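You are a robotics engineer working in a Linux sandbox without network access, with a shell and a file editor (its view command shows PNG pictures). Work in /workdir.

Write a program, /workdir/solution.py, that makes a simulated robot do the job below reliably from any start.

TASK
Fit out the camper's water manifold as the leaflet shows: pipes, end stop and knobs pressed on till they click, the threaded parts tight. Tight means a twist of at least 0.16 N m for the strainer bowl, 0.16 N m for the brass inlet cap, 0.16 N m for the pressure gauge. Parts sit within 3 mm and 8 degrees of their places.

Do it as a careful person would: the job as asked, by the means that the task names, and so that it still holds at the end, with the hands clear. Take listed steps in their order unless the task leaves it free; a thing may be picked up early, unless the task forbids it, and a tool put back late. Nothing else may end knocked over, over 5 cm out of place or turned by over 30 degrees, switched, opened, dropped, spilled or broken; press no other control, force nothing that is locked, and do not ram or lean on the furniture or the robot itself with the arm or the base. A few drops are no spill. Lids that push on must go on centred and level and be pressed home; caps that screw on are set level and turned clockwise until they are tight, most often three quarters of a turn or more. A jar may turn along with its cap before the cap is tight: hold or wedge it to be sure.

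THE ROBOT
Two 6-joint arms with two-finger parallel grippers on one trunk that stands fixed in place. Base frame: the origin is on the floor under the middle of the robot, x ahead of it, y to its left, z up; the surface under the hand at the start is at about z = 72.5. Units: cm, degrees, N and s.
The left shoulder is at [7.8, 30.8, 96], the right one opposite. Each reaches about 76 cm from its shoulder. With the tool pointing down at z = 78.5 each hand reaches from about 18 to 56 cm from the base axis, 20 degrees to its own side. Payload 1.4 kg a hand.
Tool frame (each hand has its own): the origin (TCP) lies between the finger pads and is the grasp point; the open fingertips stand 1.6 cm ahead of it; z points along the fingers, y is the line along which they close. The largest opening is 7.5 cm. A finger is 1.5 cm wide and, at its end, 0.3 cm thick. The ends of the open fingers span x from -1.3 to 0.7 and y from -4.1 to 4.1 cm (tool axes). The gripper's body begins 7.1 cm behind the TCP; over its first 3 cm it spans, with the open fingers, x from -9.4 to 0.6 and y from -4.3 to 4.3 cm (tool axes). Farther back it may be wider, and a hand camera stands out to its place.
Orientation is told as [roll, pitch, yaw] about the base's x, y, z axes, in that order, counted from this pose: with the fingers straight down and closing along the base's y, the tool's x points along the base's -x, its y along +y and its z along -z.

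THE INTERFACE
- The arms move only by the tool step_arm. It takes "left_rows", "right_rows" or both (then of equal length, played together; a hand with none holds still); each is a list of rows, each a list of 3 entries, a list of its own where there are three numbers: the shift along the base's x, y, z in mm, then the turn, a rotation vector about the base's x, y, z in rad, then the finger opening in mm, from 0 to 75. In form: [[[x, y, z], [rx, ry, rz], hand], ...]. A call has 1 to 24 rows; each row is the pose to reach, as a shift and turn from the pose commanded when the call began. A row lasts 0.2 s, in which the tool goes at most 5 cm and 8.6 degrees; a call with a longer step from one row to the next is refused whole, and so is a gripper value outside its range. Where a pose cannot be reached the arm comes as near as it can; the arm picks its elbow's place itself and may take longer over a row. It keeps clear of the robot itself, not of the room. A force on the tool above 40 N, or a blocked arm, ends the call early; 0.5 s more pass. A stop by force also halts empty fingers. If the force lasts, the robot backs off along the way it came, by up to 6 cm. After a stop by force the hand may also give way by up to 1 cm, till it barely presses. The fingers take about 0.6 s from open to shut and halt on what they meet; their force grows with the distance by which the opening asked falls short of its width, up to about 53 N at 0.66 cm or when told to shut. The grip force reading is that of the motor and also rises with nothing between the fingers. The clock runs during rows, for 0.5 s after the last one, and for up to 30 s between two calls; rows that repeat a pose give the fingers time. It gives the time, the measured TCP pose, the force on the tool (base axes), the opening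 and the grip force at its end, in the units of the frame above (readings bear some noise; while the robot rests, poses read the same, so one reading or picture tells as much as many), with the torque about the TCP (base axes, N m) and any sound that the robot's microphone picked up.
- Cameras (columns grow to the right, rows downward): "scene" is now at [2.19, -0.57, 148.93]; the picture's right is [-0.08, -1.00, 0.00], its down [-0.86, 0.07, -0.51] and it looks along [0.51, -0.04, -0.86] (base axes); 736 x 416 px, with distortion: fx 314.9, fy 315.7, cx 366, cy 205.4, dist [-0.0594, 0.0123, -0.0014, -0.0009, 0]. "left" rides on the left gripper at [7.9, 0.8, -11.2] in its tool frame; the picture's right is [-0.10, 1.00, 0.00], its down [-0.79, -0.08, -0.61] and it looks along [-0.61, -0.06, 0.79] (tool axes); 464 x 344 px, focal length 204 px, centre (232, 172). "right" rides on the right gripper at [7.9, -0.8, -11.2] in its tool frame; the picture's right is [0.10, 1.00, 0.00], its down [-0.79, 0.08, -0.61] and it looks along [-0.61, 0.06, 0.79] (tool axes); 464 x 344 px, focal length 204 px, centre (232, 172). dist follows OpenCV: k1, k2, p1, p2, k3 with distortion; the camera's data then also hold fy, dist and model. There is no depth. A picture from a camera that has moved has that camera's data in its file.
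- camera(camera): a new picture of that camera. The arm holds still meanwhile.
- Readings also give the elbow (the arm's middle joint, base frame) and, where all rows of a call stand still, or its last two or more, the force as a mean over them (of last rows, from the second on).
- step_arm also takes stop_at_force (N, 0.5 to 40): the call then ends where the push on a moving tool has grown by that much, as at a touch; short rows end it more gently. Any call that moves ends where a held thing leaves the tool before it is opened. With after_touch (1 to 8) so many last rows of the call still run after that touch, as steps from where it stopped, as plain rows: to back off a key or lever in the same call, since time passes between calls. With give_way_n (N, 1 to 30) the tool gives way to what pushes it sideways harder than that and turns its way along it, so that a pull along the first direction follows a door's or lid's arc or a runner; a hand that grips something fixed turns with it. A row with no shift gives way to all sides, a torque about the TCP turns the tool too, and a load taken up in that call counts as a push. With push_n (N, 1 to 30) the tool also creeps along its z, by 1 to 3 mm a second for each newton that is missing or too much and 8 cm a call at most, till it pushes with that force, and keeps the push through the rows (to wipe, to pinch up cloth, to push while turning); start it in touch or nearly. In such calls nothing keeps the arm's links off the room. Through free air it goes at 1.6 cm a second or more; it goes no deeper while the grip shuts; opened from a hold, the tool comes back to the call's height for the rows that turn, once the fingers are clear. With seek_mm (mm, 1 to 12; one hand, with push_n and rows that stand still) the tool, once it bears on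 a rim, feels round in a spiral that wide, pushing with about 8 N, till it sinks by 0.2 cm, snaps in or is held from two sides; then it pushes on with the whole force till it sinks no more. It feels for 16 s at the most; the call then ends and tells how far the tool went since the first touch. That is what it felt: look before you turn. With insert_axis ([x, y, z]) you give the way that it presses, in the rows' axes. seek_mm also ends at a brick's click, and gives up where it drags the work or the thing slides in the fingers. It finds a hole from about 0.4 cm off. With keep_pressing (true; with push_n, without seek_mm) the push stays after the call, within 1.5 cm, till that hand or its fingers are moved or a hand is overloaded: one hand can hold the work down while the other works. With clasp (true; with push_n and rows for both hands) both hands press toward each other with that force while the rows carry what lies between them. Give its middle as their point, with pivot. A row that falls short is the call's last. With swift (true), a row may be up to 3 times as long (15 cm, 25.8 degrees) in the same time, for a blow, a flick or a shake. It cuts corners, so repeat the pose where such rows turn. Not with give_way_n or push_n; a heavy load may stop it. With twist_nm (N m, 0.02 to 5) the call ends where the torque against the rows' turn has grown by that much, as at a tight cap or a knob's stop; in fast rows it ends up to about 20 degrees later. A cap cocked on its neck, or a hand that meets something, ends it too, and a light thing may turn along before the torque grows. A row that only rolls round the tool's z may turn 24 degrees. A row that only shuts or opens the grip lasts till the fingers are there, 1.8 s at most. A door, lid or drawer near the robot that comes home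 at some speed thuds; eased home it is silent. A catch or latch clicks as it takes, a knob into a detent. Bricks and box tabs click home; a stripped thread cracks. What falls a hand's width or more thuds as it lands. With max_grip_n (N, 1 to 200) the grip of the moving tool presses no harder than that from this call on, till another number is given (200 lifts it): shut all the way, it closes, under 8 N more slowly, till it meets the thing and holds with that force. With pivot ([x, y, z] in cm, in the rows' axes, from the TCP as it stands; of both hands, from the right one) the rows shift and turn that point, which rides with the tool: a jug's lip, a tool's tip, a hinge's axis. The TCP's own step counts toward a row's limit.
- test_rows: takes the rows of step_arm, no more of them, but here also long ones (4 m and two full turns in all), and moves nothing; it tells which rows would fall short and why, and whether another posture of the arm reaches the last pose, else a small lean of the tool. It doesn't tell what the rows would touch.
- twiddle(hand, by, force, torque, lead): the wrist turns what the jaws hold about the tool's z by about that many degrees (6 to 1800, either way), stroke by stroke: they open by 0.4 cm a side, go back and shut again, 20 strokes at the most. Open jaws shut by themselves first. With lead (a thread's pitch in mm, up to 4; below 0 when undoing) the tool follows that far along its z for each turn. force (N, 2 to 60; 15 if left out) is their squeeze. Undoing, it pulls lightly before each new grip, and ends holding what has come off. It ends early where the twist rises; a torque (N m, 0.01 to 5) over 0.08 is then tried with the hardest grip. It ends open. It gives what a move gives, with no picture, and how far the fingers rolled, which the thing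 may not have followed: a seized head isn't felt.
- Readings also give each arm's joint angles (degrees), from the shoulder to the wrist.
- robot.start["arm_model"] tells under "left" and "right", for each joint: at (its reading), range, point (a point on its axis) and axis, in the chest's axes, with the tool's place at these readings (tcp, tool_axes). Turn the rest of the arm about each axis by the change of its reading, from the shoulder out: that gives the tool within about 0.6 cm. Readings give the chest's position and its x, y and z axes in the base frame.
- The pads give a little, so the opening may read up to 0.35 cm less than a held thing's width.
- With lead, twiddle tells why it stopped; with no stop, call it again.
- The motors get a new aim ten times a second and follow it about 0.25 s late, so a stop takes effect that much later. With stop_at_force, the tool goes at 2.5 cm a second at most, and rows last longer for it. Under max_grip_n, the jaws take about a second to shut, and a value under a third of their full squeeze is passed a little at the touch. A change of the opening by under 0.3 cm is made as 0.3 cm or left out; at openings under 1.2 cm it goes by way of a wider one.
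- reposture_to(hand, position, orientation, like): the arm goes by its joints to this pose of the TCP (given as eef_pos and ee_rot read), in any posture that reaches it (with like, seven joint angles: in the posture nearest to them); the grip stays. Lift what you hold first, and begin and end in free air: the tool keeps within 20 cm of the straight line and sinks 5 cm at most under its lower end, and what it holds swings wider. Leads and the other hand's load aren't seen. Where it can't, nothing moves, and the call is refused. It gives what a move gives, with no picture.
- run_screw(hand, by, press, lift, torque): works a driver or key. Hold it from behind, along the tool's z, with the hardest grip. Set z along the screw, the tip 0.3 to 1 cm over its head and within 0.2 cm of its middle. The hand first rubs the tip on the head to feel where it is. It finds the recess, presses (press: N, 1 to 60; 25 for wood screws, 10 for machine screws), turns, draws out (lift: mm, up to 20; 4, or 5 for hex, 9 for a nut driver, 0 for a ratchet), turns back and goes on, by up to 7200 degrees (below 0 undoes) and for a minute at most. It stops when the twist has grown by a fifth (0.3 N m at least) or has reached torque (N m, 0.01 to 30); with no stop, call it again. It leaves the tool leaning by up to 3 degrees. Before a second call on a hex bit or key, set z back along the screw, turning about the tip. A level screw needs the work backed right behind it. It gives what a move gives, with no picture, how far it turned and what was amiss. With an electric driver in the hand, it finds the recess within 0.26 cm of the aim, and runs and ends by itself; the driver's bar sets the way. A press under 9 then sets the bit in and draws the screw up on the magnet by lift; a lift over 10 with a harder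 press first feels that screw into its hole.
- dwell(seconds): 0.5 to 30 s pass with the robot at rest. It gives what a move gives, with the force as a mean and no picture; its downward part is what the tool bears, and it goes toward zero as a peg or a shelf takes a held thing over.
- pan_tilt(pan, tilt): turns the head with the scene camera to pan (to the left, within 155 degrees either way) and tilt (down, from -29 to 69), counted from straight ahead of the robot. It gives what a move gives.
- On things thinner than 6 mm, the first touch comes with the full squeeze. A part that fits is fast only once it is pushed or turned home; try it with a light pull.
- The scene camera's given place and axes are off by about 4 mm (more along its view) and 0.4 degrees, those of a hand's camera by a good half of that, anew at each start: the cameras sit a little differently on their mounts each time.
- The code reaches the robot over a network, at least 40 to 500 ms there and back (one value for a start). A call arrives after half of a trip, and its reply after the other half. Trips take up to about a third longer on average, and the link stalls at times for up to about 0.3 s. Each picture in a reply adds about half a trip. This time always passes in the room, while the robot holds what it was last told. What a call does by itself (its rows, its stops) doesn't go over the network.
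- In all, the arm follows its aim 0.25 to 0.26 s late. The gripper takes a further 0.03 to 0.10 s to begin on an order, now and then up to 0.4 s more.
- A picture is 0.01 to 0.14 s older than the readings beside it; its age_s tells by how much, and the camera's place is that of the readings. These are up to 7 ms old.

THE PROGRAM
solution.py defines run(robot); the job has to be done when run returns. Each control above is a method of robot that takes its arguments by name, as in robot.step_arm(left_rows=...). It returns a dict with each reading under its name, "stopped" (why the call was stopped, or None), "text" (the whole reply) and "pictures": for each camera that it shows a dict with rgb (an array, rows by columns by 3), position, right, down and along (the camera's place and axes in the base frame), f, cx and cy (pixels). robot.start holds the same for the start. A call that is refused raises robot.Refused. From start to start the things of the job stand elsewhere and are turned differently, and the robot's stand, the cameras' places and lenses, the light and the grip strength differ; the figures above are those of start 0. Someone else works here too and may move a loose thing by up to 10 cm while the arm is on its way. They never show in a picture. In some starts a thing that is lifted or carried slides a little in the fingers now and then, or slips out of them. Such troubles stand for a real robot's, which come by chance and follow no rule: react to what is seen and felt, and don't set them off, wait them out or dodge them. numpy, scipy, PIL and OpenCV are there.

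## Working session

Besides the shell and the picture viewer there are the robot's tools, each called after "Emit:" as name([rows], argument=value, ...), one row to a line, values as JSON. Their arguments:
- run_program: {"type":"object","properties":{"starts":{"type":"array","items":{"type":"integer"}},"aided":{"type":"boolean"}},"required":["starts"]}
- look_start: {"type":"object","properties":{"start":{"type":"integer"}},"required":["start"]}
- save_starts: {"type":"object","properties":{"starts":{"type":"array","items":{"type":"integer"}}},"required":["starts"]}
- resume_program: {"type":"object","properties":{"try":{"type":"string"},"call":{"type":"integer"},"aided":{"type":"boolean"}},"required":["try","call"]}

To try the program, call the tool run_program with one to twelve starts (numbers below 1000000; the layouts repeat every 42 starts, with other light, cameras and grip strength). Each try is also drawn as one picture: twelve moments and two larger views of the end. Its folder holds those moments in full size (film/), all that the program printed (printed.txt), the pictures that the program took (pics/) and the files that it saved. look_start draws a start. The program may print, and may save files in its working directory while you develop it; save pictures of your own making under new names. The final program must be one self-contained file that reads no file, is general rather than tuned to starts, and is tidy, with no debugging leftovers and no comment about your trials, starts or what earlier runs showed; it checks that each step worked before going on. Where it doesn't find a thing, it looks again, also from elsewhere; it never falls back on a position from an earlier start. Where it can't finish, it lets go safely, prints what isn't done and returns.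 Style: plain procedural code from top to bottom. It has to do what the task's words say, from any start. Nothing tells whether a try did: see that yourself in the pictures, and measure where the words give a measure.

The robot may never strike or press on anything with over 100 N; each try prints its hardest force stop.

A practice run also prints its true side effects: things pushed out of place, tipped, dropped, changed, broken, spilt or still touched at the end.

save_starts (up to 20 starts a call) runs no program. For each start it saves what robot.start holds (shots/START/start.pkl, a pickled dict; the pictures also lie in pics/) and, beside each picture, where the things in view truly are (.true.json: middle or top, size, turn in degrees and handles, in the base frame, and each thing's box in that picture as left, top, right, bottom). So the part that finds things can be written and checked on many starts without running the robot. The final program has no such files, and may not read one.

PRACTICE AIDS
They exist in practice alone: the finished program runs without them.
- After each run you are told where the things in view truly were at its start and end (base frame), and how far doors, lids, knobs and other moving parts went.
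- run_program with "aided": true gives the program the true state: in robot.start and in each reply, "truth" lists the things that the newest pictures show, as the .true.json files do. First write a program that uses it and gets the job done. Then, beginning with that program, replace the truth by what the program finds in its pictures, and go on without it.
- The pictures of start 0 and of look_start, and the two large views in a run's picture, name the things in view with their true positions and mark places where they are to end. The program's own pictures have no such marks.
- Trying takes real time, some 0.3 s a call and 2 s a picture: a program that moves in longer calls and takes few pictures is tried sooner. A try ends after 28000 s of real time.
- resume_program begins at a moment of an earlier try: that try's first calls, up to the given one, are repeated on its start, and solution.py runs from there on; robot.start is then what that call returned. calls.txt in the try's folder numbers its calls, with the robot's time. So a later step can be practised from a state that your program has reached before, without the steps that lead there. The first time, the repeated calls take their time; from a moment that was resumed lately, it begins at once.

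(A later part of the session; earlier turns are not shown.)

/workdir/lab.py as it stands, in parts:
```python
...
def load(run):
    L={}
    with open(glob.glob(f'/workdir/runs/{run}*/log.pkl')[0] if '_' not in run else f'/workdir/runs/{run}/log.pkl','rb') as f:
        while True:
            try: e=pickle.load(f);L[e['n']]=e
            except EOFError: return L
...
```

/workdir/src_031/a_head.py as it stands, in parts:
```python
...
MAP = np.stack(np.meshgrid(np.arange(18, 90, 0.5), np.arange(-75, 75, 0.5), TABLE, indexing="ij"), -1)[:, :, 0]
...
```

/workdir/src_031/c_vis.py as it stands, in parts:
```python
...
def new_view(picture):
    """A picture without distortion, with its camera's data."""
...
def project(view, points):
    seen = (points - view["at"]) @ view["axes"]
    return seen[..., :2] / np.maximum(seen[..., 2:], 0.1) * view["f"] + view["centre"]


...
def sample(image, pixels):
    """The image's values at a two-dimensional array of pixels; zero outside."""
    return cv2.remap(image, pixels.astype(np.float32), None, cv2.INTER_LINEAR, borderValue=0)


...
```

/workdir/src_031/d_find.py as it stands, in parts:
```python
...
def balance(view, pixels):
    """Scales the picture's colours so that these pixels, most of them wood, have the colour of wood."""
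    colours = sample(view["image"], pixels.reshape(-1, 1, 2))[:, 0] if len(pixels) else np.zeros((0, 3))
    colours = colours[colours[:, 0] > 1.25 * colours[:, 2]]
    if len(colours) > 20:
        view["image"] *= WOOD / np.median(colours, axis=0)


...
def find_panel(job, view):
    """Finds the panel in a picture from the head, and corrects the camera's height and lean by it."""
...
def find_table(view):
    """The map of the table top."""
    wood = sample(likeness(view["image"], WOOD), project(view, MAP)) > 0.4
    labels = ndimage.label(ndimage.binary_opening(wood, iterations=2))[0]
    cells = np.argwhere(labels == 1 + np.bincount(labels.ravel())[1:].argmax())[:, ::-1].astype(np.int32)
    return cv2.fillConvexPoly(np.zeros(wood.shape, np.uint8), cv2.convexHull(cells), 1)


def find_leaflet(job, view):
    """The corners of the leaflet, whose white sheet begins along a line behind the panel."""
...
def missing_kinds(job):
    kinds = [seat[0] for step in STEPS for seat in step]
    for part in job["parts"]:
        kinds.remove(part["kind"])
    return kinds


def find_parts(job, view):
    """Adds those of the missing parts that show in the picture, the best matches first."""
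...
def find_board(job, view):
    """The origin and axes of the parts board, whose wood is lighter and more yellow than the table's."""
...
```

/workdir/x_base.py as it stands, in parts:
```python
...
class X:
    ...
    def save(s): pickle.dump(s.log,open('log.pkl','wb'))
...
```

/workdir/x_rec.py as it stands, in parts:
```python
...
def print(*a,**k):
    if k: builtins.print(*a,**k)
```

Emit:
run_program(starts=[420,422,423,425,426,427,428,430,437,442,447,457], aided=false)

```text
start 420: the program ran to its end; ended at 2150 s after 736 calls; force stops 0; side effects: none; picture: runs/032_start420/film.png
truly, at the start (base frame, cm): strainer screen middle [57.3, 30.2, 74.3], turned -94.0 degrees; blue pipe middle [41.6, -29.5, 76.3], turned -91.0 degrees; blue valve knob middle [42.0, 17.3, 73.6], turned 163.0 degrees; blue pipe middle [47.0, -29.5, 76.3], turned -91.0 degrees; blue valve knob middle [43.2, 26.9, 73.6], turned -168.0 degrees; red pipe middle [41.5, -36.1, 76.3], turned -91.0 degrees; red valve knob middle [35.1, 10.2, 73.6], turned 39.0 degrees; red pipe middle [46.9, -36.1, 76.3], turned -91.0 degrees; red valve knob middle [48.9, 23.5, 73.6], turned -159.0 degrees; end stop middle [62.0, -34.5, 73.5], turned 26.0 degrees; strainer bowl middle [56.9, 16.8, 74.7], turned -18.0 degrees; brass inlet cap middle [33.6, -6.8, 73.2], turned -131.0 degrees; pressure gauge middle [34.3, -27.0, 74.2], turned 2.0 degrees; pump head middle [37.5, -70.0, 75.0], turned -90.0 degrees; furred valve plate middle [49.5, -71.0, 73.1], turned -90.0 degrees; parts board middle [47.0, -32.8, 73.5], turned -91.0 degrees
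truly, at the end (base frame, cm): strainer screen middle [52.7, 4.4, 78.5], turned -124.0 degrees; blue pipe middle [53.1, -6.5, 79.4], turned -64.0 degrees; blue valve knob middle [45.3, -6.5, 78.4], turned 133.0 degrees; blue pipe middle [53.1, -1.8, 79.4], turned -60.0 degrees; blue valve knob middle [45.3, -1.8, 78.4], turned 142.0 degrees; red pipe middle [53.1, -15.9, 79.4], turned -65.0 degrees; red valve knob middle [45.3, -15.9, 78.4], turned 27.0 degrees; red pipe middle [53.1, -11.2, 79.4], turned -62.0 degrees; red valve knob middle [45.3, -11.2, 78.4], turned 162.0 degrees; end stop middle [53.1, -20.8, 78.0], turned 118.0 degrees; strainer bowl middle [52.7, 4.5, 78.9], turned -23.0 degrees; brass inlet cap middle [44.9, 4.5, 77.5], turned -83.0 degrees; pressure gauge middle [45.3, -21.3, 79.2], turned 26.0 degrees; pump head middle [37.5, -70.0, 75.0], turned -90.0 degrees
Looking things over again, since the red knob is not where it was seen.

start 422: the program ran to its end; ended at 2101 s after 740 calls; force stops 0; side effects: none; picture: runs/032_start422/film.png
truly, at the start (base frame, cm): strainer screen middle [57.7, 30.6, 74.3], turned 101.0 degrees; blue pipe middle [44.0, -21.8, 76.3], turned -100.0 degrees; blue pipe middle [49.3, -22.7, 76.3], turned -100.0 degrees; blue valve knob middle [41.2, 35.0, 73.6], turned -44.0 degrees; red pipe middle [42.8, -28.3, 76.3], turned -100.0 degrees; red valve knob middle [35.6, 26.6, 73.6], turned -166.0 degrees; red pipe middle [48.1, -29.2, 76.3], turned -100.0 degrees; red valve knob middle [51.5, 35.8, 73.6], turned -78.0 degrees; end stop middle [64.0, -26.6, 73.5], turned 1.0 degrees; brass inlet cap middle [42.7, -11.4, 73.2], turned 27.0 degrees; pressure gauge middle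 [69.6, -9.3, 74.2], turned -115.0 degrees; manifold panel middle [54.4, 3.0, 75.4], turned -90.0 degrees; pump head middle [42.5, -60.0, 75.0], turned -90.0 degrees; parts board middle [48.7, -26.0, 73.5], turned -100.0 degrees; furred valve plate middle [54.5, -61.0, 73.1], turned -90.0 degrees
truly, at the end (base frame, cm): strainer screen middle [57.4, 14.7, 78.5], turned 94.0 degrees; blue pipe middle [57.4, 8.3, 79.4], turned -68.0 degrees; blue valve knob middle [49.3, 4.1, 78.4], turned -140.0 degrees; blue pipe middle [57.1, 3.6, 79.4], turned -79.0 degrees; blue valve knob middle [49.6, 8.8, 78.4], turned -107.0 degrees; red pipe middle [56.5, -5.7, 79.4], turned -78.0 degrees; red valve knob middle [49.0, -0.6, 78.4], turned 148.0 degrees; red pipe middle [56.8, -1.1, 79.4], turned -85.0 degrees; red valve knob middle [48.7, -5.2, 78.4], turned -127.0 degrees; end stop middle [56.2, -10.6, 78.0], turned -105.0 degrees; strainer bowl middle [57.4, 14.6, 78.9], turned 135.0 degrees; brass inlet cap middle [49.6, 15.1, 77.5], turned 28.0 degrees; pressure gauge middle [48.3, -10.6, 79.2], turned -132.0 degrees; pump head middle [42.5, -60.0, 75.0], turned -90.0 degrees
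Looking things over again, since the gauge is not where it was seen.
Looking things over again, since the gauge is not where it was seen.

start 423: the program ran to its end; ended at 2260 s after 729 calls; force stops 0; side effects: none; picture: runs/032_start423/film.png
truly, at the start (base frame, cm): strainer screen middle [64.1, 24.2, 74.3], turned -42.0 degrees; blue pipe middle [40.8, -23.7, 76.3], turned -75.0 degrees; blue valve knob middle [36.4, 25.6, 73.6], turned -80.0 degrees; blue pipe middle [46.0, -22.2, 76.3], turned -75.0 degrees; blue valve knob middle [30.9, 30.1, 73.6], turned -90.0 degrees; red pipe middle [42.5, -30.0, 76.3], turned -75.0 degrees; red valve knob middle [57.6, 29.4, 73.6], turned -117.0 degrees; red pipe middle [47.8, -28.6, 76.3], turned -75.0 degrees; red valve knob middle [47.2, 30.4, 73.6], turned -80.0 degrees; end stop middle [61.3, 9.3, 73.5], turned -92.0 degrees; strainer bowl middle [34.9, 16.9, 74.7], turned 144.0 degrees; brass inlet cap middle [35.0, 0.6, 73.2], turned 101.0 degrees; pressure gauge middle [36.7, -28.3, 74.1], turned 28.0 degrees; manifold panel middle [49.4, 3.0, 75.4], turned -90.0 degrees; parts board middle [46.9, -25.4, 73.5], turned -75.0 degrees
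truly, at the end (base frame, cm): strainer screen middle [53.6, 14.4, 78.5], turned -48.0 degrees; blue pipe middle [54.0, 8.1, 79.4], turned -43.0 degrees; blue valve knob middle [46.3, 3.3, 78.4], turned -121.0 degrees; blue pipe middle [54.1, 3.4, 79.4], turned -51.0 degrees; blue valve knob middle [46.2, 8.0, 78.4], turned -147.0 degrees; red pipe middle [54.2, -6.0, 79.4], turned -49.0 degrees; red valve knob middle [46.4, -6.1, 78.4], turned -157.0 degrees; red pipe middle [54.1, -1.3, 79.4], turned -39.0 degrees; red valve knob middle [46.3, -1.4, 78.4], turned -100.0 degrees; end stop middle [54.3, -10.9, 78.0], turned 158.0 degrees; strainer bowl middle [53.5, 14.4, 78.9], turned 176.0 degrees; brass inlet cap middle [45.7, 14.3, 77.5], turned 174.0 degrees; pressure gauge middle [46.5, -11.5, 79.2], turned 113.0 degrees; pump head middle [37.5, -60.0, 75.0], turned -90.0 degrees; furred valve plate middle [49.5, -61.0, 73.1], turned -90.0 degrees
Looking things over again, since the red knob is not where it was seen.

start 425: the program ran to its end; ended at 2133 s after 724 calls; force stops 0; side effects: none; picture: runs/032_start425/film.png
truly, at the start (base frame, cm): strainer screen middle [28.1, 23.7, 74.3], turned 121.0 degrees; blue pipe middle [48.7, -15.8, 76.3], turned -95.0 degrees; blue valve knob middle [42.1, 30.5, 73.6], turned -107.0 degrees; blue pipe middle [54.1, -16.3, 76.3], turned -95.0 degrees; blue valve knob middle [34.4, 38.2, 73.6], turned -68.0 degrees; red pipe middle [48.1, -22.3, 76.3], turned -95.0 degrees; red valve knob middle [34.6, 28.3, 73.6], turned 139.0 degrees; red pipe middle [53.4, -22.8, 76.3], turned -95.0 degrees; red valve knob middle [32.6, 46.4, 73.6], turned -19.0 degrees; end stop middle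 [60.6, -3.9, 73.5], turned 14.0 degrees; strainer bowl middle [46.7, 42.1, 74.7], turned -33.0 degrees; brass inlet cap middle [33.1, 17.6, 73.2], turned 45.0 degrees; pressure gauge middle [37.1, -9.8, 74.2], turned -57.0 degrees; pump head middle [37.5, -55.0, 75.0], turned -90.0 degrees; manifold panel middle [49.4, 8.0, 75.4], turned -90.0 degrees; furred valve plate middle [49.5, -56.0, 73.1], turned -90.0 degrees
truly, at the end (base frame, cm): strainer screen middle [53.1, 19.8, 78.5], turned 139.0 degrees; blue pipe middle [53.4, 13.5, 79.4], turned -70.0 degrees; blue valve knob middle [45.5, 8.9, 78.4], turned -165.0 degrees; blue pipe middle [53.3, 8.8, 79.4], turned -74.0 degrees; blue valve knob middle [45.6, 13.6, 78.4], turned -167.0 degrees; red pipe middle [53.1, -0.6, 79.4], turned -75.0 degrees; red valve knob middle [45.4, 4.2, 78.4], turned 75.0 degrees; red pipe middle [53.2, 4.1, 79.4], turned -71.0 degrees; red valve knob middle [45.3, -0.5, 78.4], turned -90.0 degrees; end stop middle [53.0, -5.5, 78.0], turned -166.0 degrees; strainer bowl middle [53.2, 19.8, 78.9], turned -40.0 degrees; brass inlet cap middle [45.4, 19.9, 77.5], turned 110.0 degrees; pressure gauge middle [45.2, -5.9, 79.2], turned -49.0 degrees; pump head middle [37.5, -55.0, 75.0], turned -90.0 degrees; furred valve plate middle [49.5, -56.0, 73.1], turned -90.0 degrees; pump motor middle [48.5, -72.0, 78.8], turned -90.0 degrees
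Looking things over again, since the blue knob is not where it was seen.

start 426: the program ran to its end; ended at 2285 s after 825 calls; force stops 0; side effects: none; picture: runs/032_start426/film.png
truly, at the start (base frame, cm): strainer screen middle [46.7, 13.0, 74.3], turned 38.0 degrees; blue pipe middle [51.6, -12.3, 76.3], turned -79.0 degrees; blue valve knob middle [47.8, 35.3, 73.6], turned -73.0 degrees; blue pipe middle [56.9, -11.3, 76.3], turned -79.0 degrees; blue valve knob middle [50.0, 52.0, 73.6], turned -66.0 degrees; red pipe middle [52.8, -18.8, 76.3], turned -79.0 degrees; red valve knob middle [44.6, 22.0, 73.6], turned 135.0 degrees; red pipe middle [58.1, -17.8, 76.3], turned -79.0 degrees; red valve knob middle [44.8, 41.8, 73.6], turned -96.0 degrees; end stop middle [51.6, -27.7, 73.5], turned -66.0 degrees; strainer bowl middle [40.2, 29.6, 74.7], turned 30.0 degrees; brass inlet cap middle [45.9, 3.5, 73.2], turned 49.0 degrees; pressure gauge middle [38.9, -11.6, 74.2], turned -156.0 degrees; parts board middle [57.5, -14.5, 73.5], turned -79.0 degrees; manifold panel middle [59.4, 13.0, 75.4], turned -90.0 degrees
truly, at the end (base frame, cm): strainer screen middle [60.9, 25.1, 78.5], turned 56.0 degrees; blue pipe middle [61.2, 18.7, 79.4], turned -45.0 degrees; blue valve knob middle [53.4, 18.7, 78.4], turned -126.0 degrees; blue pipe middle [61.2, 14.0, 79.4], turned -53.0 degrees; blue valve knob middle [53.4, 14.0, 78.4], turned -141.0 degrees; red pipe middle [61.2, 9.3, 79.4], turned -52.0 degrees; red valve knob middle [53.4, 9.3, 78.4], turned 99.0 degrees; red pipe middle [61.2, 4.6, 79.4], turned -67.0 degrees; red valve knob middle [53.4, 4.6, 78.4], turned -142.0 degrees; end stop middle [61.3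, -0.3, 78.0], turned -163.0 degrees; strainer bowl middle [60.8, 25.0, 78.9], turned 38.0 degrees; brass inlet cap middle [53.0, 25.0, 77.5], turned 77.0 degrees; pressure gauge middle [53.5, -0.8, 79.2], turned -148.0 degrees; pump head middle [47.5, -50.0, 75.0], turned -90.0 degrees

start 427: the program ran to its end; ended at 2110 s after 745 calls; force stops 0; side effects: none; picture: runs/032_start427/film.png
truly, at the start (base frame, cm): strainer screen middle [35.3, 10.9, 74.3], turned 65.0 degrees; blue pipe middle [41.0, -25.8, 76.3], turned -80.0 degrees; blue valve knob middle [49.8, 31.2, 73.6], turned -47.0 degrees; blue pipe middle [46.3, -24.9, 76.3], turned -80.0 degrees; blue valve knob middle [60.5, 35.2, 73.6], turned 23.0 degrees; red pipe middle [42.1, -32.3, 76.3], turned -80.0 degrees; red valve knob middle [31.2, 16.6, 73.6], turned 67.0 degrees; red pipe middle [47.4, -31.4, 76.3], turned -80.0 degrees; red valve knob middle [33.4, 37.7, 73.6], turned -150.0 degrees; end stop middle [69.3, -20.6, 73.5], turned 114.0 degrees; strainer bowl middle [63.1, 16.8, 74.7], turned 75.0 degrees; brass inlet cap middle [34.5, 3.1, 73.2], turned 101.0 degrees; pressure gauge middle [32.3, -8.3, 74.2], turned -69.0 degrees; manifold panel middle [49.4, 3.0, 75.4], turned -90.0 degrees; parts board middle [46.8, -28.1, 73.5], turned -80.0 degrees
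truly, at the end (base frame, cm): strainer screen middle [53.8, 14.7, 78.5], turned 79.0 degrees; blue pipe middle [54.2, 8.5, 79.4], turned -49.0 degrees; blue valve knob middle [46.3, 3.8, 78.4], turned -103.0 degrees; blue pipe middle [54.1, 3.8, 79.4], turned -50.0 degrees; blue valve knob middle [46.4, 8.5, 78.4], turned -37.0 degrees; red pipe middle [54.0, -5.6, 79.4], turned -48.0 degrees; red valve knob middle [46.2, -5.6, 78.4], turned 37.0 degrees; red pipe middle [54.1, -0.9, 79.4], turned -44.0 degrees; red valve knob middle [46.3, -0.9, 78.4], turned 140.0 degrees; end stop middle [54.0, -10.5, 78.0], turned 121.0 degrees; strainer bowl middle [53.8, 14.8, 78.9], turned 81.0 degrees; brass inlet cap middle [46.0, 14.8, 77.5], turned 160.0 degrees; pressure gauge middle [46.2, -11.0, 79.2], turned -54.0 degrees; pump head middle [37.5, -60.0, 75.0], turned -90.0 degrees; furred valve plate middle [49.5, -61.0, 73.1], turned -90.0 degrees

start 428: the program ran to its end; ended at 2281 s after 798 calls; force stops 0; side effects: none; picture: runs/032_start428/film.png
truly, at the start (base frame, cm): strainer screen middle [67.4, 2.9, 74.3], turned -111.0 degrees; blue pipe middle [40.3, -27.0, 76.3], turned -93.0 degrees; blue valve knob middle [48.6, 24.8, 73.6], turned 139.0 degrees; blue pipe middle [45.7, -27.3, 76.3], turned -93.0 degrees; blue valve knob middle [57.8, 31.0, 73.6], turned 28.0 degrees; red pipe middle [40.0, -33.6, 76.3], turned -93.0 degrees; red valve knob middle [37.2, 21.7, 73.6], turned -125.0 degrees; red pipe middle [45.3, -33.9, 76.3], turned -93.0 degrees; red valve knob middle [46.9, 33.0, 73.6], turned -43.0 degrees; end stop middle [66.2, -16.5, 73.5], turned -156.0 degrees; strainer bowl middle [39.1, 33.7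, 74.7], turned -70.0 degrees; brass inlet cap middle [40.5, 7.2, 73.2], turned -57.0 degrees; pressure gauge middle [69.1, -32.3, 74.2], turned 73.0 degrees; parts board middle [45.5, -30.6, 73.5], turned -93.0 degrees; manifold panel middle [54.3, -2.0, 75.4], turned -90.0 degrees
truly, at the end (base frame, cm): strainer screen middle [57.7, 9.3, 78.5], turned -88.0 degrees; blue pipe middle [57.5, 3.0, 79.4], turned -72.0 degrees; blue valve knob middle [49.7, 3.7, 78.4], turned 63.0 degrees; blue pipe middle [57.0, -1.7, 79.4], turned -72.0 degrees; blue valve knob middle [49.3, -1.0, 78.4], turned -29.0 degrees; red pipe middle [56.6, -6.4, 79.4], turned -65.0 degrees; red valve knob middle [48.4, -10.3, 78.4], turned -168.0 degrees; red pipe middle [56.1, -11.1, 79.4], turned -70.0 degrees; red valve knob middle [48.8, -5.6, 78.4], turned -108.0 degrees; end stop middle [55.6, -16.0, 78.0], turned -153.0 degrees; strainer bowl middle [57.7, 9.3, 78.9], turned -91.0 degrees; brass inlet cap middle [50.0, 10.0, 77.5], turned -45.0 degrees; pressure gauge middle [47.8, -15.7, 79.2], turned 111.0 degrees; pump head middle [42.5, -65.0, 75.0], turned -90.0 degrees
Looking things over again, since the blue knob is not where it was seen.

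start 430: the program ran to its end; ended at 2154 s after 736 calls; force stops 0; side effects: none; picture: runs/032_start430/film.png
truly, at the start (base frame, cm): strainer screen middle [49.2, 21.9, 74.3], turned 70.0 degrees; blue pipe middle [48.0, -32.9, 76.3], turned -85.0 degrees; blue valve knob middle [37.2, 18.2, 73.6], turned -79.0 degrees; blue pipe middle [53.4, -32.4, 76.3], turned -85.0 degrees; blue valve knob middle [43.4, 19.1, 73.6], turned -127.0 degrees; red pipe middle [48.5, -39.5, 76.3], turned -85.0 degrees; red valve knob middle [58.4, 19.7, 73.6], turned -97.0 degrees; red pipe middle [53.9, -39.0, 76.3], turned -85.0 degrees; red valve knob middle [59.6, 25.0, 73.6], turned -116.0 degrees; end stop middle [67.1, -23.4, 73.6], turned -33.0 degrees; strainer bowl middle [38.6, 8.9, 74.7], turned 55.0 degrees; brass inlet cap middle [35.6, -35.3, 73.2], turned 22.0 degrees; pressure gauge middle [49.0, -47.1, 74.2], turned -130.0 degrees; pump head middle [42.5, -70.0, 75.0], turned -90.0 degrees; furred valve plate middle [54.5, -71.0, 73.1], turned -90.0 degrees; parts board middle [53.6, -35.7, 73.5], turned -85.0 degrees
truly, at the end (base frame, cm): strainer screen middle [57.1, 4.5, 78.5], turned 51.0 degrees; blue pipe middle [57.5, -1.9, 79.4], turned -55.0 degrees; blue valve knob middle [49.7, -1.8, 78.4], turned -105.0 degrees; blue pipe middle [57.4, -6.6, 79.4], turned -60.0 degrees; blue valve knob middle [49.6, -6.5, 78.4], turned -157.0 degrees; red pipe middle [57.3, -16.0, 79.4], turned -58.0 degrees; red valve knob middle [49.6, -11.2, 78.4], turned -121.0 degrees; red pipe middle [57.4, -11.3, 79.4], turned -58.0 degrees; red valve knob middle [49.5, -15.9, 78.4], turned -153.0 degrees; end stop middle [57.3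, -20.9, 78.0], turned 164.0 degrees; strainer bowl middle [57.2, 4.4, 78.9], turned 73.0 degrees; brass inlet cap middle [49.4, 4.5, 77.5], turned 86.0 degrees; pressure gauge middle [49.5, -21.3, 79.2], turned -85.0 degrees; pump head middle [42.5, -70.0, 75.0], turned -90.0 degrees

start 437: the program ran to its end; ended at 571 s after 226 calls; force stops 0; side effects: none; picture: runs/032_start437/film.png
truly, at the start (base frame, cm): strainer screen middle [50.3, 26.6, 74.3], turned -1.0 degrees; blue pipe middle [51.8, -27.8, 76.3], turned -125.0 degrees; blue valve knob middle [30.3, 19.2, 73.6], turned -119.0 degrees; blue pipe middle [56.2, -30.9, 76.3], turned -125.0 degrees; blue valve knob middle [33.3, 29.0, 73.6], turned 178.0 degrees; red pipe middle [48.0, -33.2, 76.3], turned -125.0 degrees; red valve knob middle [37.5, 15.0, 73.6], turned -124.0 degrees; red pipe middle [52.4, -36.3, 76.3], turned -125.0 degrees; red valve knob middle [49.5, 37.8, 73.6], turned -107.0 degrees; end stop middle [63.1, -10.6, 73.5], turned 128.0 degrees; strainer bowl middle [30.1, 1.7, 74.7], turned -162.0 degrees; brass inlet cap middle [37.0, 0.0, 73.2], turned 51.0 degrees; pressure gauge middle [26.9, -33.5, 74.2], turned -47.0 degrees; parts board middle [54.3, -33.6, 73.5], turned -125.0 degrees; manifold panel middle [49.3, -2.0, 75.4], turned -90.0 degrees
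truly, at the end (base frame, cm): strainer screen middle [50.3, 26.6, 74.3], turned -1.0 degrees; blue pipe middle [51.8, -27.8, 76.3], turned -125.0 degrees; blue valve knob middle [30.3, 19.2, 73.6], turned -119.0 degrees; blue pipe middle [56.2, -30.9, 76.3], turned -125.0 degrees; blue valve knob middle [33.3, 29.0, 73.6], turned 178.0 degrees; red pipe middle [48.0, -33.2, 76.3], turned -125.0 degrees; red valve knob middle [37.5, 15.0, 73.6], turned -124.0 degrees; red pipe middle [52.4, -36.3, 76.3], turned -125.0 degrees; red valve knob middle [49.5, 37.8, 73.6], turned -107.0 degrees; end stop middle [63.1, -10.6, 73.5], turned 128.0 degrees; strainer bowl middle [30.1, 1.7, 74.7], turned -162.0 degrees; brass inlet cap middle [37.0, 0.0, 73.2], turned 51.0 degrees; pressure gauge middle [26.9, -33.5, 74.2], turned -47.0 degrees; pump head middle [37.5, -65.0, 75.0], turned -90.0 degrees; furred valve plate middle [49.5, -66.0, 73.1], turned -90.0 degrees
Looking things over again, since the end stop is nowhere to be seen.
Looking things over again, since the end stop is nowhere to be seen.
Looking things over again, since the end stop is nowhere to be seen.
Looking things over again, since the end stop is nowhere to be seen.
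Looking things over again, since the end stop is nowhere to be seen.
Looking things over again, since the end stop is nowhere to be seen.
Not done: the end stop.
Not done: the blue pipe.
Not done: the blue pipe.
Not done: the red pipe.
Not done: the red pipe.
Not done: the red knob.
Not done: the red knob.
Not done: the blue knob.
Not done: the blue knob.
Not done: the screen.
Not done: the bowl.
Not done: the gauge.
Not done: the cap.

start 442: the program ran to its end; ended at 2118 s after 743 calls; force stops 0; side effects: none; picture: runs/032_start442/film.png
truly, at the start (base frame, cm): strainer screen middle [31.1, 39.8, 74.3], turned -57.0 degrees; blue pipe middle [33.7, -22.1, 76.3], turned -80.0 degrees; blue valve knob middle [41.3, 30.6, 73.6], turned -113.0 degrees; blue pipe middle [39.0, -21.2, 76.3], turned -80.0 degrees; blue valve knob middle [47.6, 26.0, 73.6], turned 143.0 degrees; red pipe middle [34.8, -28.6, 76.3], turned -80.0 degrees; red valve knob middle [33.6, 15.9, 73.6], turned -65.0 degrees; red pipe middle [40.1, -27.7, 76.3], turned -80.0 degrees; red valve knob middle [51.9, 38.5, 73.6], turned 19.0 degrees; end stop middle [63.4, 0.0, 73.5], turned 173.0 degrees; strainer bowl middle [35.0, 32.7, 74.7], turned -7.0 degrees; brass inlet cap middle [31.5, -37.5, 73.2], turned -175.0 degrees; pressure gauge middle [64.4, -16.5, 74.2], turned -140.0 degrees; parts board middle [39.5, -24.5, 73.5], turned -80.0 degrees; manifold panel middle [49.4, 3.0, 75.4], turned -90.0 degrees
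truly, at the end (base frame, cm): strainer screen middle [52.9, 14.7, 78.5], turned -88.0 degrees; blue pipe middle [52.9, 8.4, 79.4], turned -48.0 degrees; blue valve knob middle [45.1, 9.1, 78.4], turned -176.0 degrees; blue pipe middle [52.5, 3.7, 79.4], turned -66.0 degrees; blue valve knob middle [44.7, 4.4, 78.4], turned 95.0 degrees; red pipe middle [51.6, -5.6, 79.4], turned -63.0 degrees; red valve knob middle [43.9, -4.9, 78.4], turned -93.0 degrees; red pipe middle [52.0, -0.9, 79.4], turned -59.0 degrees; red valve knob middle [44.3, -0.3, 78.4], turned -49.0 degrees; end stop middle [51.2, -10.5, 78.0], turned 169.0 degrees; strainer bowl middle [53.0, 14.7, 78.9], turned -12.0 degrees; brass inlet cap middle [45.3, 15.4, 77.5], turned -146.0 degrees; pressure gauge middle [43.4, -10.3, 79.2], turned -116.0 degrees; pump head middle [37.5, -60.0, 75.0], turned -90.0 degrees; furred valve plate middle [49.5, -61.0, 73.1], turned -90.0 degrees

start 447: the program ran to its end; ended at 2162 s after 744 calls; force stops 0; side effects: none; picture: runs/032_start447/film.png
truly, at the start (base frame, cm): strainer screen middle [34.8, 32.7, 74.3], turned -129.0 degrees; blue pipe middle [34.4, -29.6, 76.3], turned -77.0 degrees; blue valve knob middle [44.0, 20.6, 73.6], turned 99.0 degrees; blue pipe middle [39.7, -28.3, 76.3], turned -77.0 degrees; blue valve knob middle [32.0, 26.1, 73.6], turned 149.0 degrees; red pipe middle [36.0, -36.0, 76.3], turned -77.0 degrees; red valve knob middle [62.8, 14.6, 73.6], turned 151.0 degrees; red pipe middle [41.2, -34.7, 76.3], turned -77.0 degrees; red valve knob middle [46.8, 29.9, 73.6], turned -146.0 degrees; end stop middle [47.9, -23.5, 73.6], turned 159.0 degrees; strainer bowl middle [35.7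, 18.5, 74.7], turned -152.0 degrees; brass inlet cap middle [32.1, -11.9, 73.2], turned -27.0 degrees; pressure gauge middle [56.2, -39.4, 74.2], turned 123.0 degrees; parts board middle [40.5, -31.5, 73.5], turned -77.0 degrees; manifold panel middle [49.3, -2.0, 75.4], turned -90.0 degrees
truly, at the end (base frame, cm): strainer screen middle [52.9, 9.2, 78.5], turned -159.0 degrees; blue pipe middle [53.1, -1.9, 79.4], turned -33.0 degrees; blue valve knob middle [45.3, -1.6, 78.4], turned 66.0 degrees; blue pipe middle [53.2, 2.8, 79.4], turned -36.0 degrees; blue valve knob middle [45.4, 3.1, 78.4], turned 103.0 degrees; red pipe middle [52.8, -11.3, 79.4], turned -42.0 degrees; red valve knob middle [45.1, -6.3, 78.4], turned 121.0 degrees; red pipe middle [52.9, -6.6, 79.4], turned -39.0 degrees; red valve knob middle [45.0, -11.0, 78.4], turned 170.0 degrees; end stop middle [52.6, -16.2, 78.0], turned -132.0 degrees; strainer bowl middle [53.0, 9.1, 78.9], turned -143.0 degrees; brass inlet cap middle [45.2, 9.4, 77.5], turned 13.0 degrees; pressure gauge middle [44.8, -16.4, 79.2], turned 177.0 degrees; pump head middle [37.5, -65.0, 75.0], turned -90.0 degrees; parts board middle [40.3, -31.6, 73.5], turned -76.0 degrees; furred valve plate middle [49.5, -66.0, 73.1], turned -90.0 degrees

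start 457: the program ran to its end; ended at 2211 s after 753 calls; force stops 0; side effects: none; picture: runs/032_start457/film.png
truly, at the start (base frame, cm): strainer screen middle [54.5, 33.2, 74.3], turned -33.0 degrees; blue pipe middle [40.3, -33.8, 76.3], turned -76.0 degrees; blue valve knob middle [56.4, 15.6, 73.6], turned -95.0 degrees; blue pipe middle [45.6, -32.5, 76.3], turned -76.0 degrees; blue valve knob middle [36.5, 15.3, 73.6], turned -56.0 degrees; red pipe middle [41.9, -40.2, 76.3], turned -76.0 degrees; red valve knob middle [43.9, 16.6, 73.6], turned 32.0 degrees; red pipe middle [47.1, -38.9, 76.3], turned -76.0 degrees; red valve knob middle [51.6, 25.5, 73.6], turned -66.0 degrees; strainer bowl middle [37.5, 5.8, 74.7], turned 133.0 degrees; brass inlet cap middle [34.2, -3.9, 73.2], turned 77.0 degrees; pressure gauge middle [35.9, -42.9, 74.6], turned 115.0 degrees; parts board middle [46.4, -35.7, 73.5], turned -76.0 degrees; manifold panel middle [54.3, -7.0, 75.4], turned -90.0 degrees
truly, at the end (base frame, cm): strainer screen middle [57.7, 4.5, 78.5], turned -63.0 degrees; blue pipe middle [57.5, -6.4, 79.4], turned -49.0 degrees; blue valve knob middle [49.7, -5.9, 78.4], turned -130.0 degrees; blue pipe middle [57.8, -1.7, 79.4], turned -43.0 degrees; blue valve knob middle [50.0, -1.2, 78.4], turned -81.0 degrees; red pipe middle [56.8, -15.8, 79.4], turned -50.0 degrees; red valve knob middle [49.1, -15.3, 78.4], turned 6.0 degrees; red pipe middle [57.2, -11.1, 79.4], turned -48.0 degrees; red valve knob middle [49.4, -10.6, 78.4], turned -108.0 degrees; end stop middle [56.5, -20.7, 78.0], turned -50.0 degrees; strainer bowl middle [57.8, 4.6, 78.9], turned 154.0 degrees; brass inlet cap middle [50.0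, 5.1, 77.5], turned 103.0 degrees; pressure gauge middle [48.7, -20.7, 79.2], turned -66.0 degrees; pump head middle [42.5, -70.0, 75.0], turned -90.0 degrees; parts board middle [46.3, -35.6, 73.5], turned -77.0 degrees
```

```bash
cd /workdir && cp solution.py tmp/solution_032.py && ls runs/032_start437 && ls runs/032_start437/pics | head -50 | tr '\n' ' ' && head -n 50 runs/032_start437/calls.txt | cut -c1-100 | awk 'NR%1==0' | tr '\n' ';' | cut -c1-2500
```

```text
calls.txt
film
film.png
pics
printed.txt
solution.py
000_left.json 000_left.png 000_right.json 000_right.png 000_scene.json 000_scene.png 005_scene.json 005_scene.png 007_scene.json 007_scene.png 009_scene.json 009_scene.png 011_scene.json 011_scene.png 015_left.json 015_left.png 016_left.json 016_left.png 019_left.json 019_left.png 022_left.json 022_left.png 029_right.json 029_right.png 030_right.json 030_right.png 033_right.json 033_right.png 036_right.json 036_right.png 043_left.json 043_left.png 046_left.json 046_left.png 048_left.json 048_left.png 051_left.json 051_left.png 053_left.json 053_left.png 060_right.json 060_right.png 063_right.json 063_right.png 065_right.json 065_right.png 068_right.json 068_right.png 070_right.json 070_right.png 1 4.0 s step_arm;2 9.2 s step_arm;3 10.8 s pan_tilt;4 11.3 s camera;5 14.4 s pan_tilt;6 14.9 s camera;7 18.3 s pan_tilt;8 18.8 s camera;9 21.9 s pan_tilt;10 22.4 s camera;11 27.7 s step_arm;12 31.5 s step_arm;13 32.0 s camera;14 32.7 s camera;15 36.7 s step_arm;16 37.2 s camera;17 42.6 s step_arm;18 43.1 s camera;19 47.7 s step_arm;20 51.8 s step_arm;21 55.7 s step_arm;22 59.2 s step_arm;23 59.8 s camera;24 60.5 s camera;25 64.6 s step_arm;26 65.1 s camera;27 70.7 s step_arm;28 71.2 s camera;29 75.8 s step_arm;30 80.1 s step_arm;31 84.2 s step_arm;32 88.1 s step_arm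;33 88.7 s camera;34 92.7 s step_arm;35 93.2 s camera;36 96.8 s step_arm;37 97.3 s camera;38 101.4 s step_arm;39 102.0 s camera;40 105.9 s step_arm;41 106.4 s camera;42 110.9 s step_arm;43 114.7 s step_arm;44 118.9 s step_arm;45 123.1 s step_arm;46 123.6 s camera;47 127.3 s step_arm;48 127.7 s camera;49 131.3 s step_arm;50 131.8 s camera;
```

```bash
cd /workdir && python - <<'E'
from PIL import Image
d='runs/032_start437/pics/'
im=Image.new('RGB',(1472,832+344))
im.paste(Image.open(d+'005_scene.png').resize((1472,832),Image.LANCZOS),(0,0))
for i,n in enumerate(['060_right','063_right','043_left']): im.paste(Image.open(d+n+'.png'),(470*i,832))
im.save('tmp/a.png')
E
```

```text
(no output)
```

View /workdir/tmp/a.png

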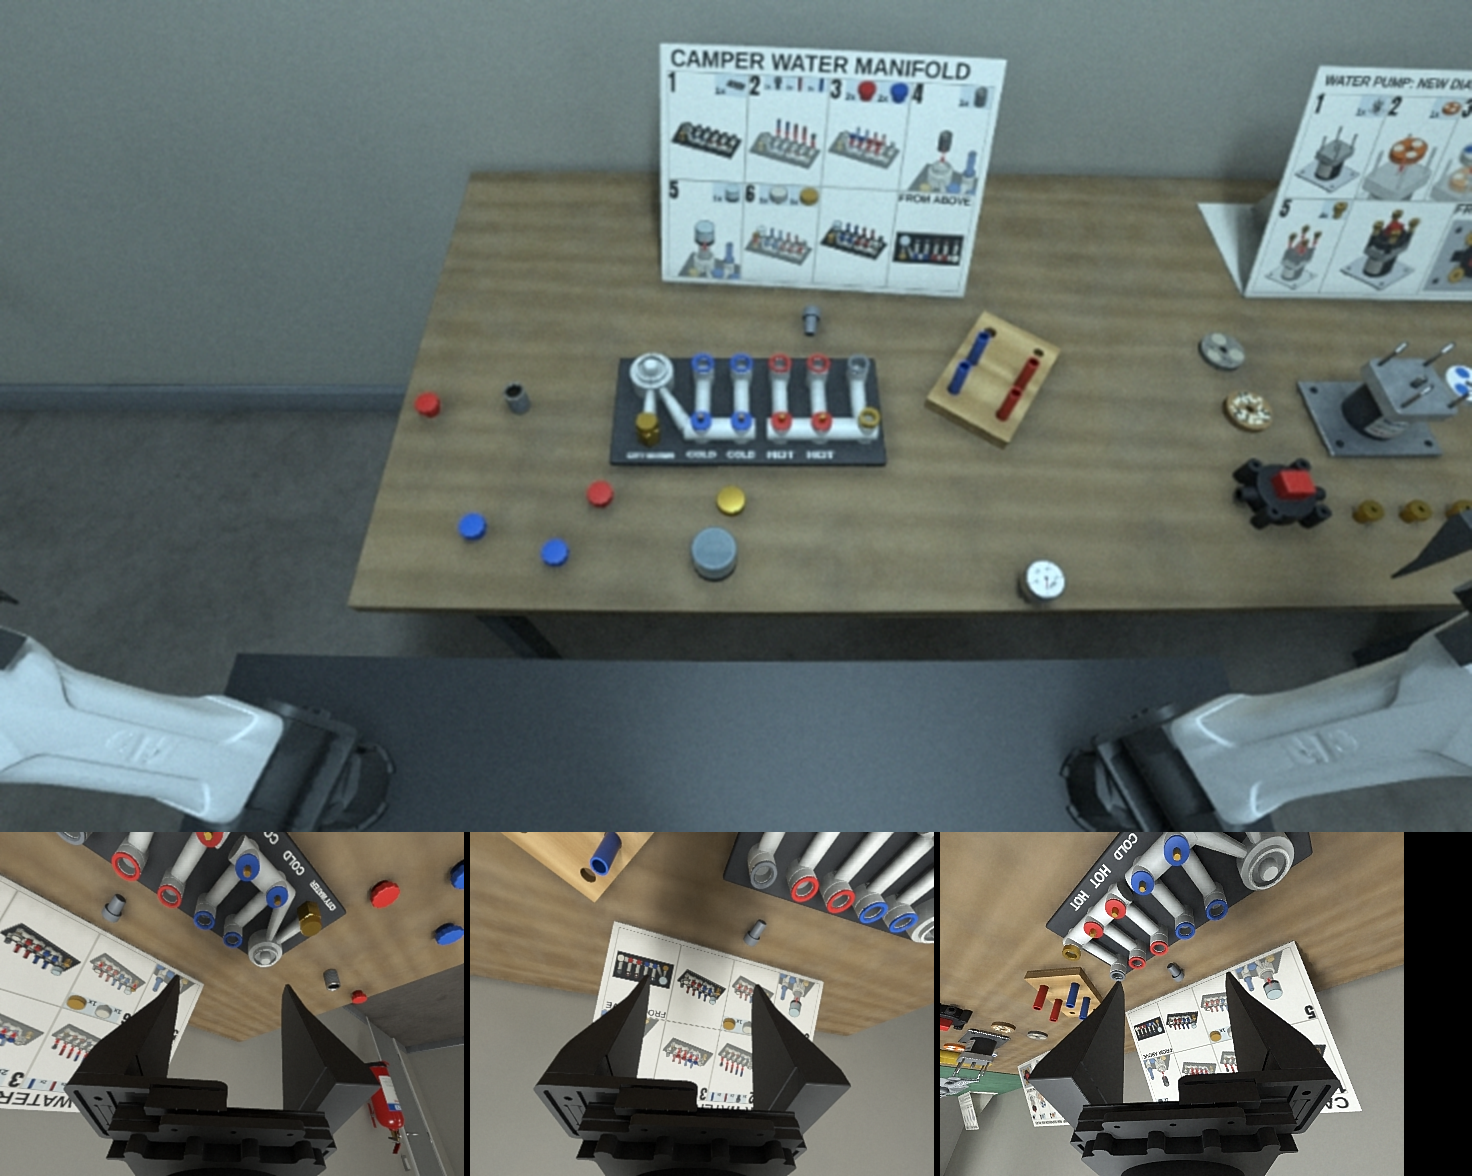

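```bash
cd /workdir && cat runs/032_start437/pics/005_scene.json | cut -c1-700; echo; cat > rp.py <<'E'
"""Loads the dev build as S and pictures of a run as the robot gives them."""
import json,os,glob,types,numpy as np
from PIL import Image
S=types.ModuleType('S')
src=os.environ.get('SRC','/workdir/src')
exec(''.join(open(f).read() for f in [src+'/a_head.py',src+'/dev.py']+sorted(glob.glob(src+'/[b-z]_*.py'))),S.__dict__)
S.trace=lambda *a:print(*[round(float(x),2) if isinstance(x,(float,np.floating)) else x for x in a])
def pic(path):
    j=json.load(open(path+'.json'));j['rgb']=np.array(Image.open(path+'.png').convert('RGB'));return j
def newjob():
    return {"origin":S.TABLE*S.UP,"axes":np.eye(3),"drift":0,"parts":[],"clutter":S.NO_DRUMS,"range":53}
E
export OMP_NUM_THREADS=1; python - <<'E'
from rp import *
job=newjob()
for n in ('005','007','009','011'):
    p=pic(f'runs/032_start437/pics/{n}_scene')
    v=S.new_view(p)
    px=S.project(v,S.MAP[36:100:4,70:230:4]);c=S.sample(v['image'],px.reshape(-1,1,2))[:,0]
    print('median',np.median(c,0),'share',(c[:,0]>1.25*c[:,2]).mean())
    S.balance(v,px)
    if S.find_panel(job,v):
        if 'table' not in job: job['table']=S.find_table(v)
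        job['leaflet'],job['board']=S.find_leaflet(job,v),S.find_board(job,v)
        S.find_parts(job,v);print(S.missing_kinds(job),job['leaflet'][:2,:2].ravel(),job['board'][0])
    if n=='005': Image.fromarray(np.clip(v['image'],0,255).astype('uint8')).save('tmp/b.png')
for p in job['parts']: print(p['kind'],p['foot'],round(p['score'],2))
E
```

```text
{"position": [2.35, -0.0, 149.08], "right": [-0.0007, -1.0, 0.0], "down": [-0.8489, 0.0006, -0.5285], "along": [0.5285, -0.0004, -0.8489], "f": 359.5, "cx": 366.0, "cy": 205.4, "fy": 360.4, "dist": [-0.0594, 0.0123, -0.0014, -0.0009, 0], "model": "radial", "age_s": 0.029}

median [112.68 114.12  96.24] share 0.1171875
panel 0.88 [49.48 -1.96 72.75] [-0.02 -0.09 -0.44]
leaflet 0.23 [ 10.5 -20.    0. ] 0.0
['end stop', 'blue pipe', 'blue pipe', 'red pipe', 'red pipe', 'red knob', 'red knob', 'blue knob', 'blue knob', 'screen', 'bowl', 'gauge', 'cap'] [ 59.78 -43.59  59.78  -0.34] [ 54.28 -33.56  72.5 ]
median [107.88 108.67  91.99] share 0.109375
panel 0.9 [49.34 -1.86 72.73] [ 0.06 -0.11 -0.49]
leaflet 0.22 [11.  -7.4  0. ] -4.5
['end stop', 'blue pipe', 'blue pipe', 'red pipe', 'red pipe', 'red knob', 'red knob', 'blue knob', 'blue knob', 'screen', 'bowl', 'gauge', 'cap'] [ 58.58 -30.9   61.98  12.21] [ 53.68 -33.16  72.5 ]
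median [109.11 110.63  93.21] share 0.1078125
panel 0.91 [49.56 -2.06 72.74] [ 0.01 -0.15 -0.43]
leaflet 0.2 [ 11.  -13.7   0. ] -3.0
['end stop', 'blue pipe', 'blue pipe', 'red pipe', 'red pipe', 'red knob', 'red knob', 'blue knob', 'blue knob', 'screen', 'bowl', 'gauge', 'cap'] [ 59.15 -37.25  61.41   5.94] [ 54.28 -33.56  72.5 ]
median [108.4  109.85  92.74] share 0.1109375
panel 0.88 [49.51 -1.87 72.73] [ 0.09 -0.16 -0.44]
leaflet 0.19 [ 10.5 -19.3   0. ] -3.0
['end stop', 'blue pipe', 'blue pipe', 'red pipe', 'red pipe', 'red knob', 'red knob', 'blue knob', 'blue knob', 'screen', 'bowl', 'gauge', 'cap'] [ 58.65 -42.85  60.91   0.34] [ 54.28 -33.36  72.5 ]
```

Emit:
save_starts(starts=[1008,1009,1010,1011,1012,1013,1014,1015,1016,1017,1018,1019,1020,1021,1022,1023,1024,1025,1026,1027])

```text
shots/1008: start.pkl, pics/000_scene.true.json, pics/000_right.true.json, pics/000_left.true.json
shots/1009: start.pkl, pics/000_scene.true.json, pics/000_right.true.json, pics/000_left.true.json
shots/1010: start.pkl, pics/000_scene.true.json, pics/000_right.true.json, pics/000_left.true.json
shots/1011: start.pkl, pics/000_scene.true.json, pics/000_right.true.json, pics/000_left.true.json
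shots/1012: start.pkl, pics/000_scene.true.json, pics/000_right.true.json, pics/000_left.true.json
shots/1013: start.pkl, pics/000_scene.true.json, pics/000_right.true.json, pics/000_left.true.json
shots/1014: start.pkl, pics/000_scene.true.json, pics/000_right.true.json, pics/000_left.true.json
shots/1015: start.pkl, pics/000_scene.true.json, pics/000_right.true.json, pics/000_left.true.json
shots/1016: start.pkl, pics/000_scene.true.json, pics/000_right.true.json, pics/000_left.true.json
shots/1017: start.pkl, pics/000_scene.true.json, pics/000_right.true.json, pics/000_left.true.json
shots/1018: start.pkl, pics/000_scene.true.json, pics/000_right.true.json, pics/000_left.true.json
shots/1019: start.pkl, pics/000_scene.true.json, pics/000_right.true.json, pics/000_left.true.json
shots/1020: start.pkl, pics/000_scene.true.json, pics/000_right.true.json, pics/000_left.true.json
shots/1021: start.pkl, pics/000_scene.true.json, pics/000_right.true.json, pics/000_left.true.json
shots/1022: start.pkl, pics/000_scene.true.json, pics/000_right.true.json, pics/000_left.true.json
shots/1023: start.pkl, pics/000_scene.true.json, pics/000_right.true.json, pics/000_left.true.json
shots/1024: start.pkl, pics/000_scene.true.json, pics/000_right.true.json, pics/000_left.true.json
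shots/1025: start.pkl, pics/000_scene.true.json, pics/000_right.true.json, pics/000_left.true.json
shots/1026: start.pkl, pics/000_scene.true.json, pics/000_right.true.json, pics/000_left.true.json
shots/1027: start.pkl, pics/000_scene.true.json, pics/000_right.true.json, pics/000_left.true.json
```

Emit:
save_starts(starts=[1028,1029,1030,1031,1032,1033,1034,1035,1036,1037,1038,1039,1040,1041,1042,1043,1044,1045,1046,1047])

```text
shots/1028: start.pkl, pics/000_scene.true.json, pics/000_right.true.json, pics/000_left.true.json
shots/1029: start.pkl, pics/000_scene.true.json, pics/000_right.true.json, pics/000_left.true.json
shots/1030: start.pkl, pics/000_scene.true.json, pics/000_right.true.json, pics/000_left.true.json
shots/1031: start.pkl, pics/000_scene.true.json, pics/000_right.true.json, pics/000_left.true.json
shots/1032: start.pkl, pics/000_scene.true.json, pics/000_right.true.json, pics/000_left.true.json
shots/1033: start.pkl, pics/000_scene.true.json, pics/000_right.true.json, pics/000_left.true.json
shots/1034: start.pkl, pics/000_scene.true.json, pics/000_right.true.json, pics/000_left.true.json
shots/1035: start.pkl, pics/000_scene.true.json, pics/000_right.true.json, pics/000_left.true.json
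shots/1036: start.pkl, pics/000_scene.true.json, pics/000_right.true.json, pics/000_left.true.json
shots/1037: start.pkl, pics/000_scene.true.json, pics/000_right.true.json, pics/000_left.true.json
shots/1038: start.pkl, pics/000_scene.true.json, pics/000_right.true.json, pics/000_left.true.json
shots/1039: start.pkl, pics/000_scene.true.json, pics/000_right.true.json, pics/000_left.true.json
shots/1040: start.pkl, pics/000_scene.true.json, pics/000_right.true.json, pics/000_left.true.json
shots/1041: start.pkl, pics/000_scene.true.json, pics/000_right.true.json, pics/000_left.true.json
shots/1042: start.pkl, pics/000_scene.true.json, pics/000_right.true.json, pics/000_left.true.json
shots/1043: start.pkl, pics/000_scene.true.json, pics/000_right.true.json, pics/000_left.true.json
shots/1044: start.pkl, pics/000_scene.true.json, pics/000_right.true.json, pics/000_left.true.json
shots/1045: start.pkl, pics/000_scene.true.json, pics/000_right.true.json, pics/000_left.true.json
shots/1046: start.pkl, pics/000_scene.true.json, pics/000_right.true.json, pics/000_left.true.json
shots/1047: start.pkl, pics/000_scene.true.json, pics/000_right.true.json, pics/000_left.true.json
```

```bash
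cd /workdir && export OMP_NUM_THREADS=1; ls shots | wc -l; python - <<'E'
from rp import *
import pickle
rows={'scene':[],'left':[],'right':[]};seen=set()
for d in sorted(glob.glob('shots/*/pics'))+sorted(glob.glob('runs/03[12]*/pics'))+sorted(glob.glob('runs/029*/pics')):
    st=int(d.split('/')[1].split('start')[-1])
    if st in seen: continue
    seen.add(st)
    for cam in rows:
        p=pic(f'{d}/000_{cam}');v=S.new_view(p)
        px=S.project(v,S.MAP[24:100:2,70:230:2]).reshape(-1,2)
        px=px[(np.abs(px-v['centre'])<v['centre']-2).all(1)]
        if cam!='scene': px=px[px[:,1]<150]
        c=S.sample(v['image'],px.reshape(-1,1,2))[:,0]+1
        w=c[:,0]/c[:,2];k=w>0.85*np.percentile(w,80)
        m=np.median(c[k],0);rows[cam].append([st,k.mean(),m[1],m[0]/m[1],m[2]/m[1],m[0]/m[2],p['f']])
for cam,r in rows.items():
    r=np.array(r);print(cam,len(r));
    for i,n in enumerate(['share','g','r/g','b/g','r/b','f'],1): 
        o=r[:,i].argsort();print('  ',n,np.percentile(r[:,i],[0,5,25,50,75,95,100]),r[o[:3],0],r[o[-3:],0])
E
```

```text
80
scene 110
   share [0.54 0.57 0.63 0.7  0.73 0.8  0.81] [  38. 1035.  426.] [   2. 1010.   34.]
   g [ 82.13  88.29 102.49 108.99 121.1  134.33 159.53] [  38. 1015.   33.] [21. 26. 62.]
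   r/g [0.99 1.14 1.17 1.2  1.23 1.28 1.47] [ 437.   31. 1012.] [ 447.    3. 1020.]
   b/g [0.67 0.7  0.73 0.75 0.77 0.81 0.84] [1034.  447.    3.] [ 67.  73. 437.]
   r/b [1.19 1.43 1.53 1.6  1.68 1.82 2.15] [ 437. 1031.   66.] [   3.  447. 1020.]
   f [274.7  279.4  294.23 314.5  343.7  375.58 379.  ] [1016.   39.  442.] [ 423.   23. 1018.]
left 110
   share [0.71 0.78 0.88 0.91 0.96 0.98 1.  ] [  13. 1014. 1021.] [1023.    2. 1043.]
   g [ 75.74  97.17 113.95 124.71 140.51 156.64 169.93] [22. 19. 46.] [  62. 1041.    4.]
   r/g [1.07 1.12 1.18 1.2  1.23 1.27 1.32] [33. 67. 43.] [  14.   63. 1033.]
   b/g [0.67 0.7  0.73 0.75 0.77 0.81 0.84] [   9. 1034.   14.] [15. 33. 67.]
   r/b [1.31 1.42 1.52 1.6  1.66 1.82 1.87] [  67.   33. 1040.] [1033.    9.   14.]
   f [203.7 203.7 203.7 203.7 203.7 203.7 203.7] [ 0.  1. 10.] [73. 74. 76.]
right 110
   share [0.54 0.77 0.89 0.94 0.99 1.   1.  ] [  13.   34. 1042.] [ 9. 62. 71.]
   g [ 87.27 101.11 116.54 125.75 138.06 152.01 170.67] [1015.    7.  447.] [425. 457. 118.]
   r/g [1.05 1.11 1.17 1.19 1.21 1.26 1.29] [1016.   23.   28.] [   0. 1029.   46.]
   b/g [0.69 0.71 0.73 0.75 0.77 0.8  0.81] [1034.   72.   14.] [1031. 1009.   67.]
   r/b [1.33 1.41 1.54 1.59 1.66 1.74 1.81] [1016.   23.   28.] [46.  0. 14.]
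   f [203.7 203.7 203.7 203.7 203.7 203.7 203.7] [ 0.  1. 10.] [73. 74. 76.]
```

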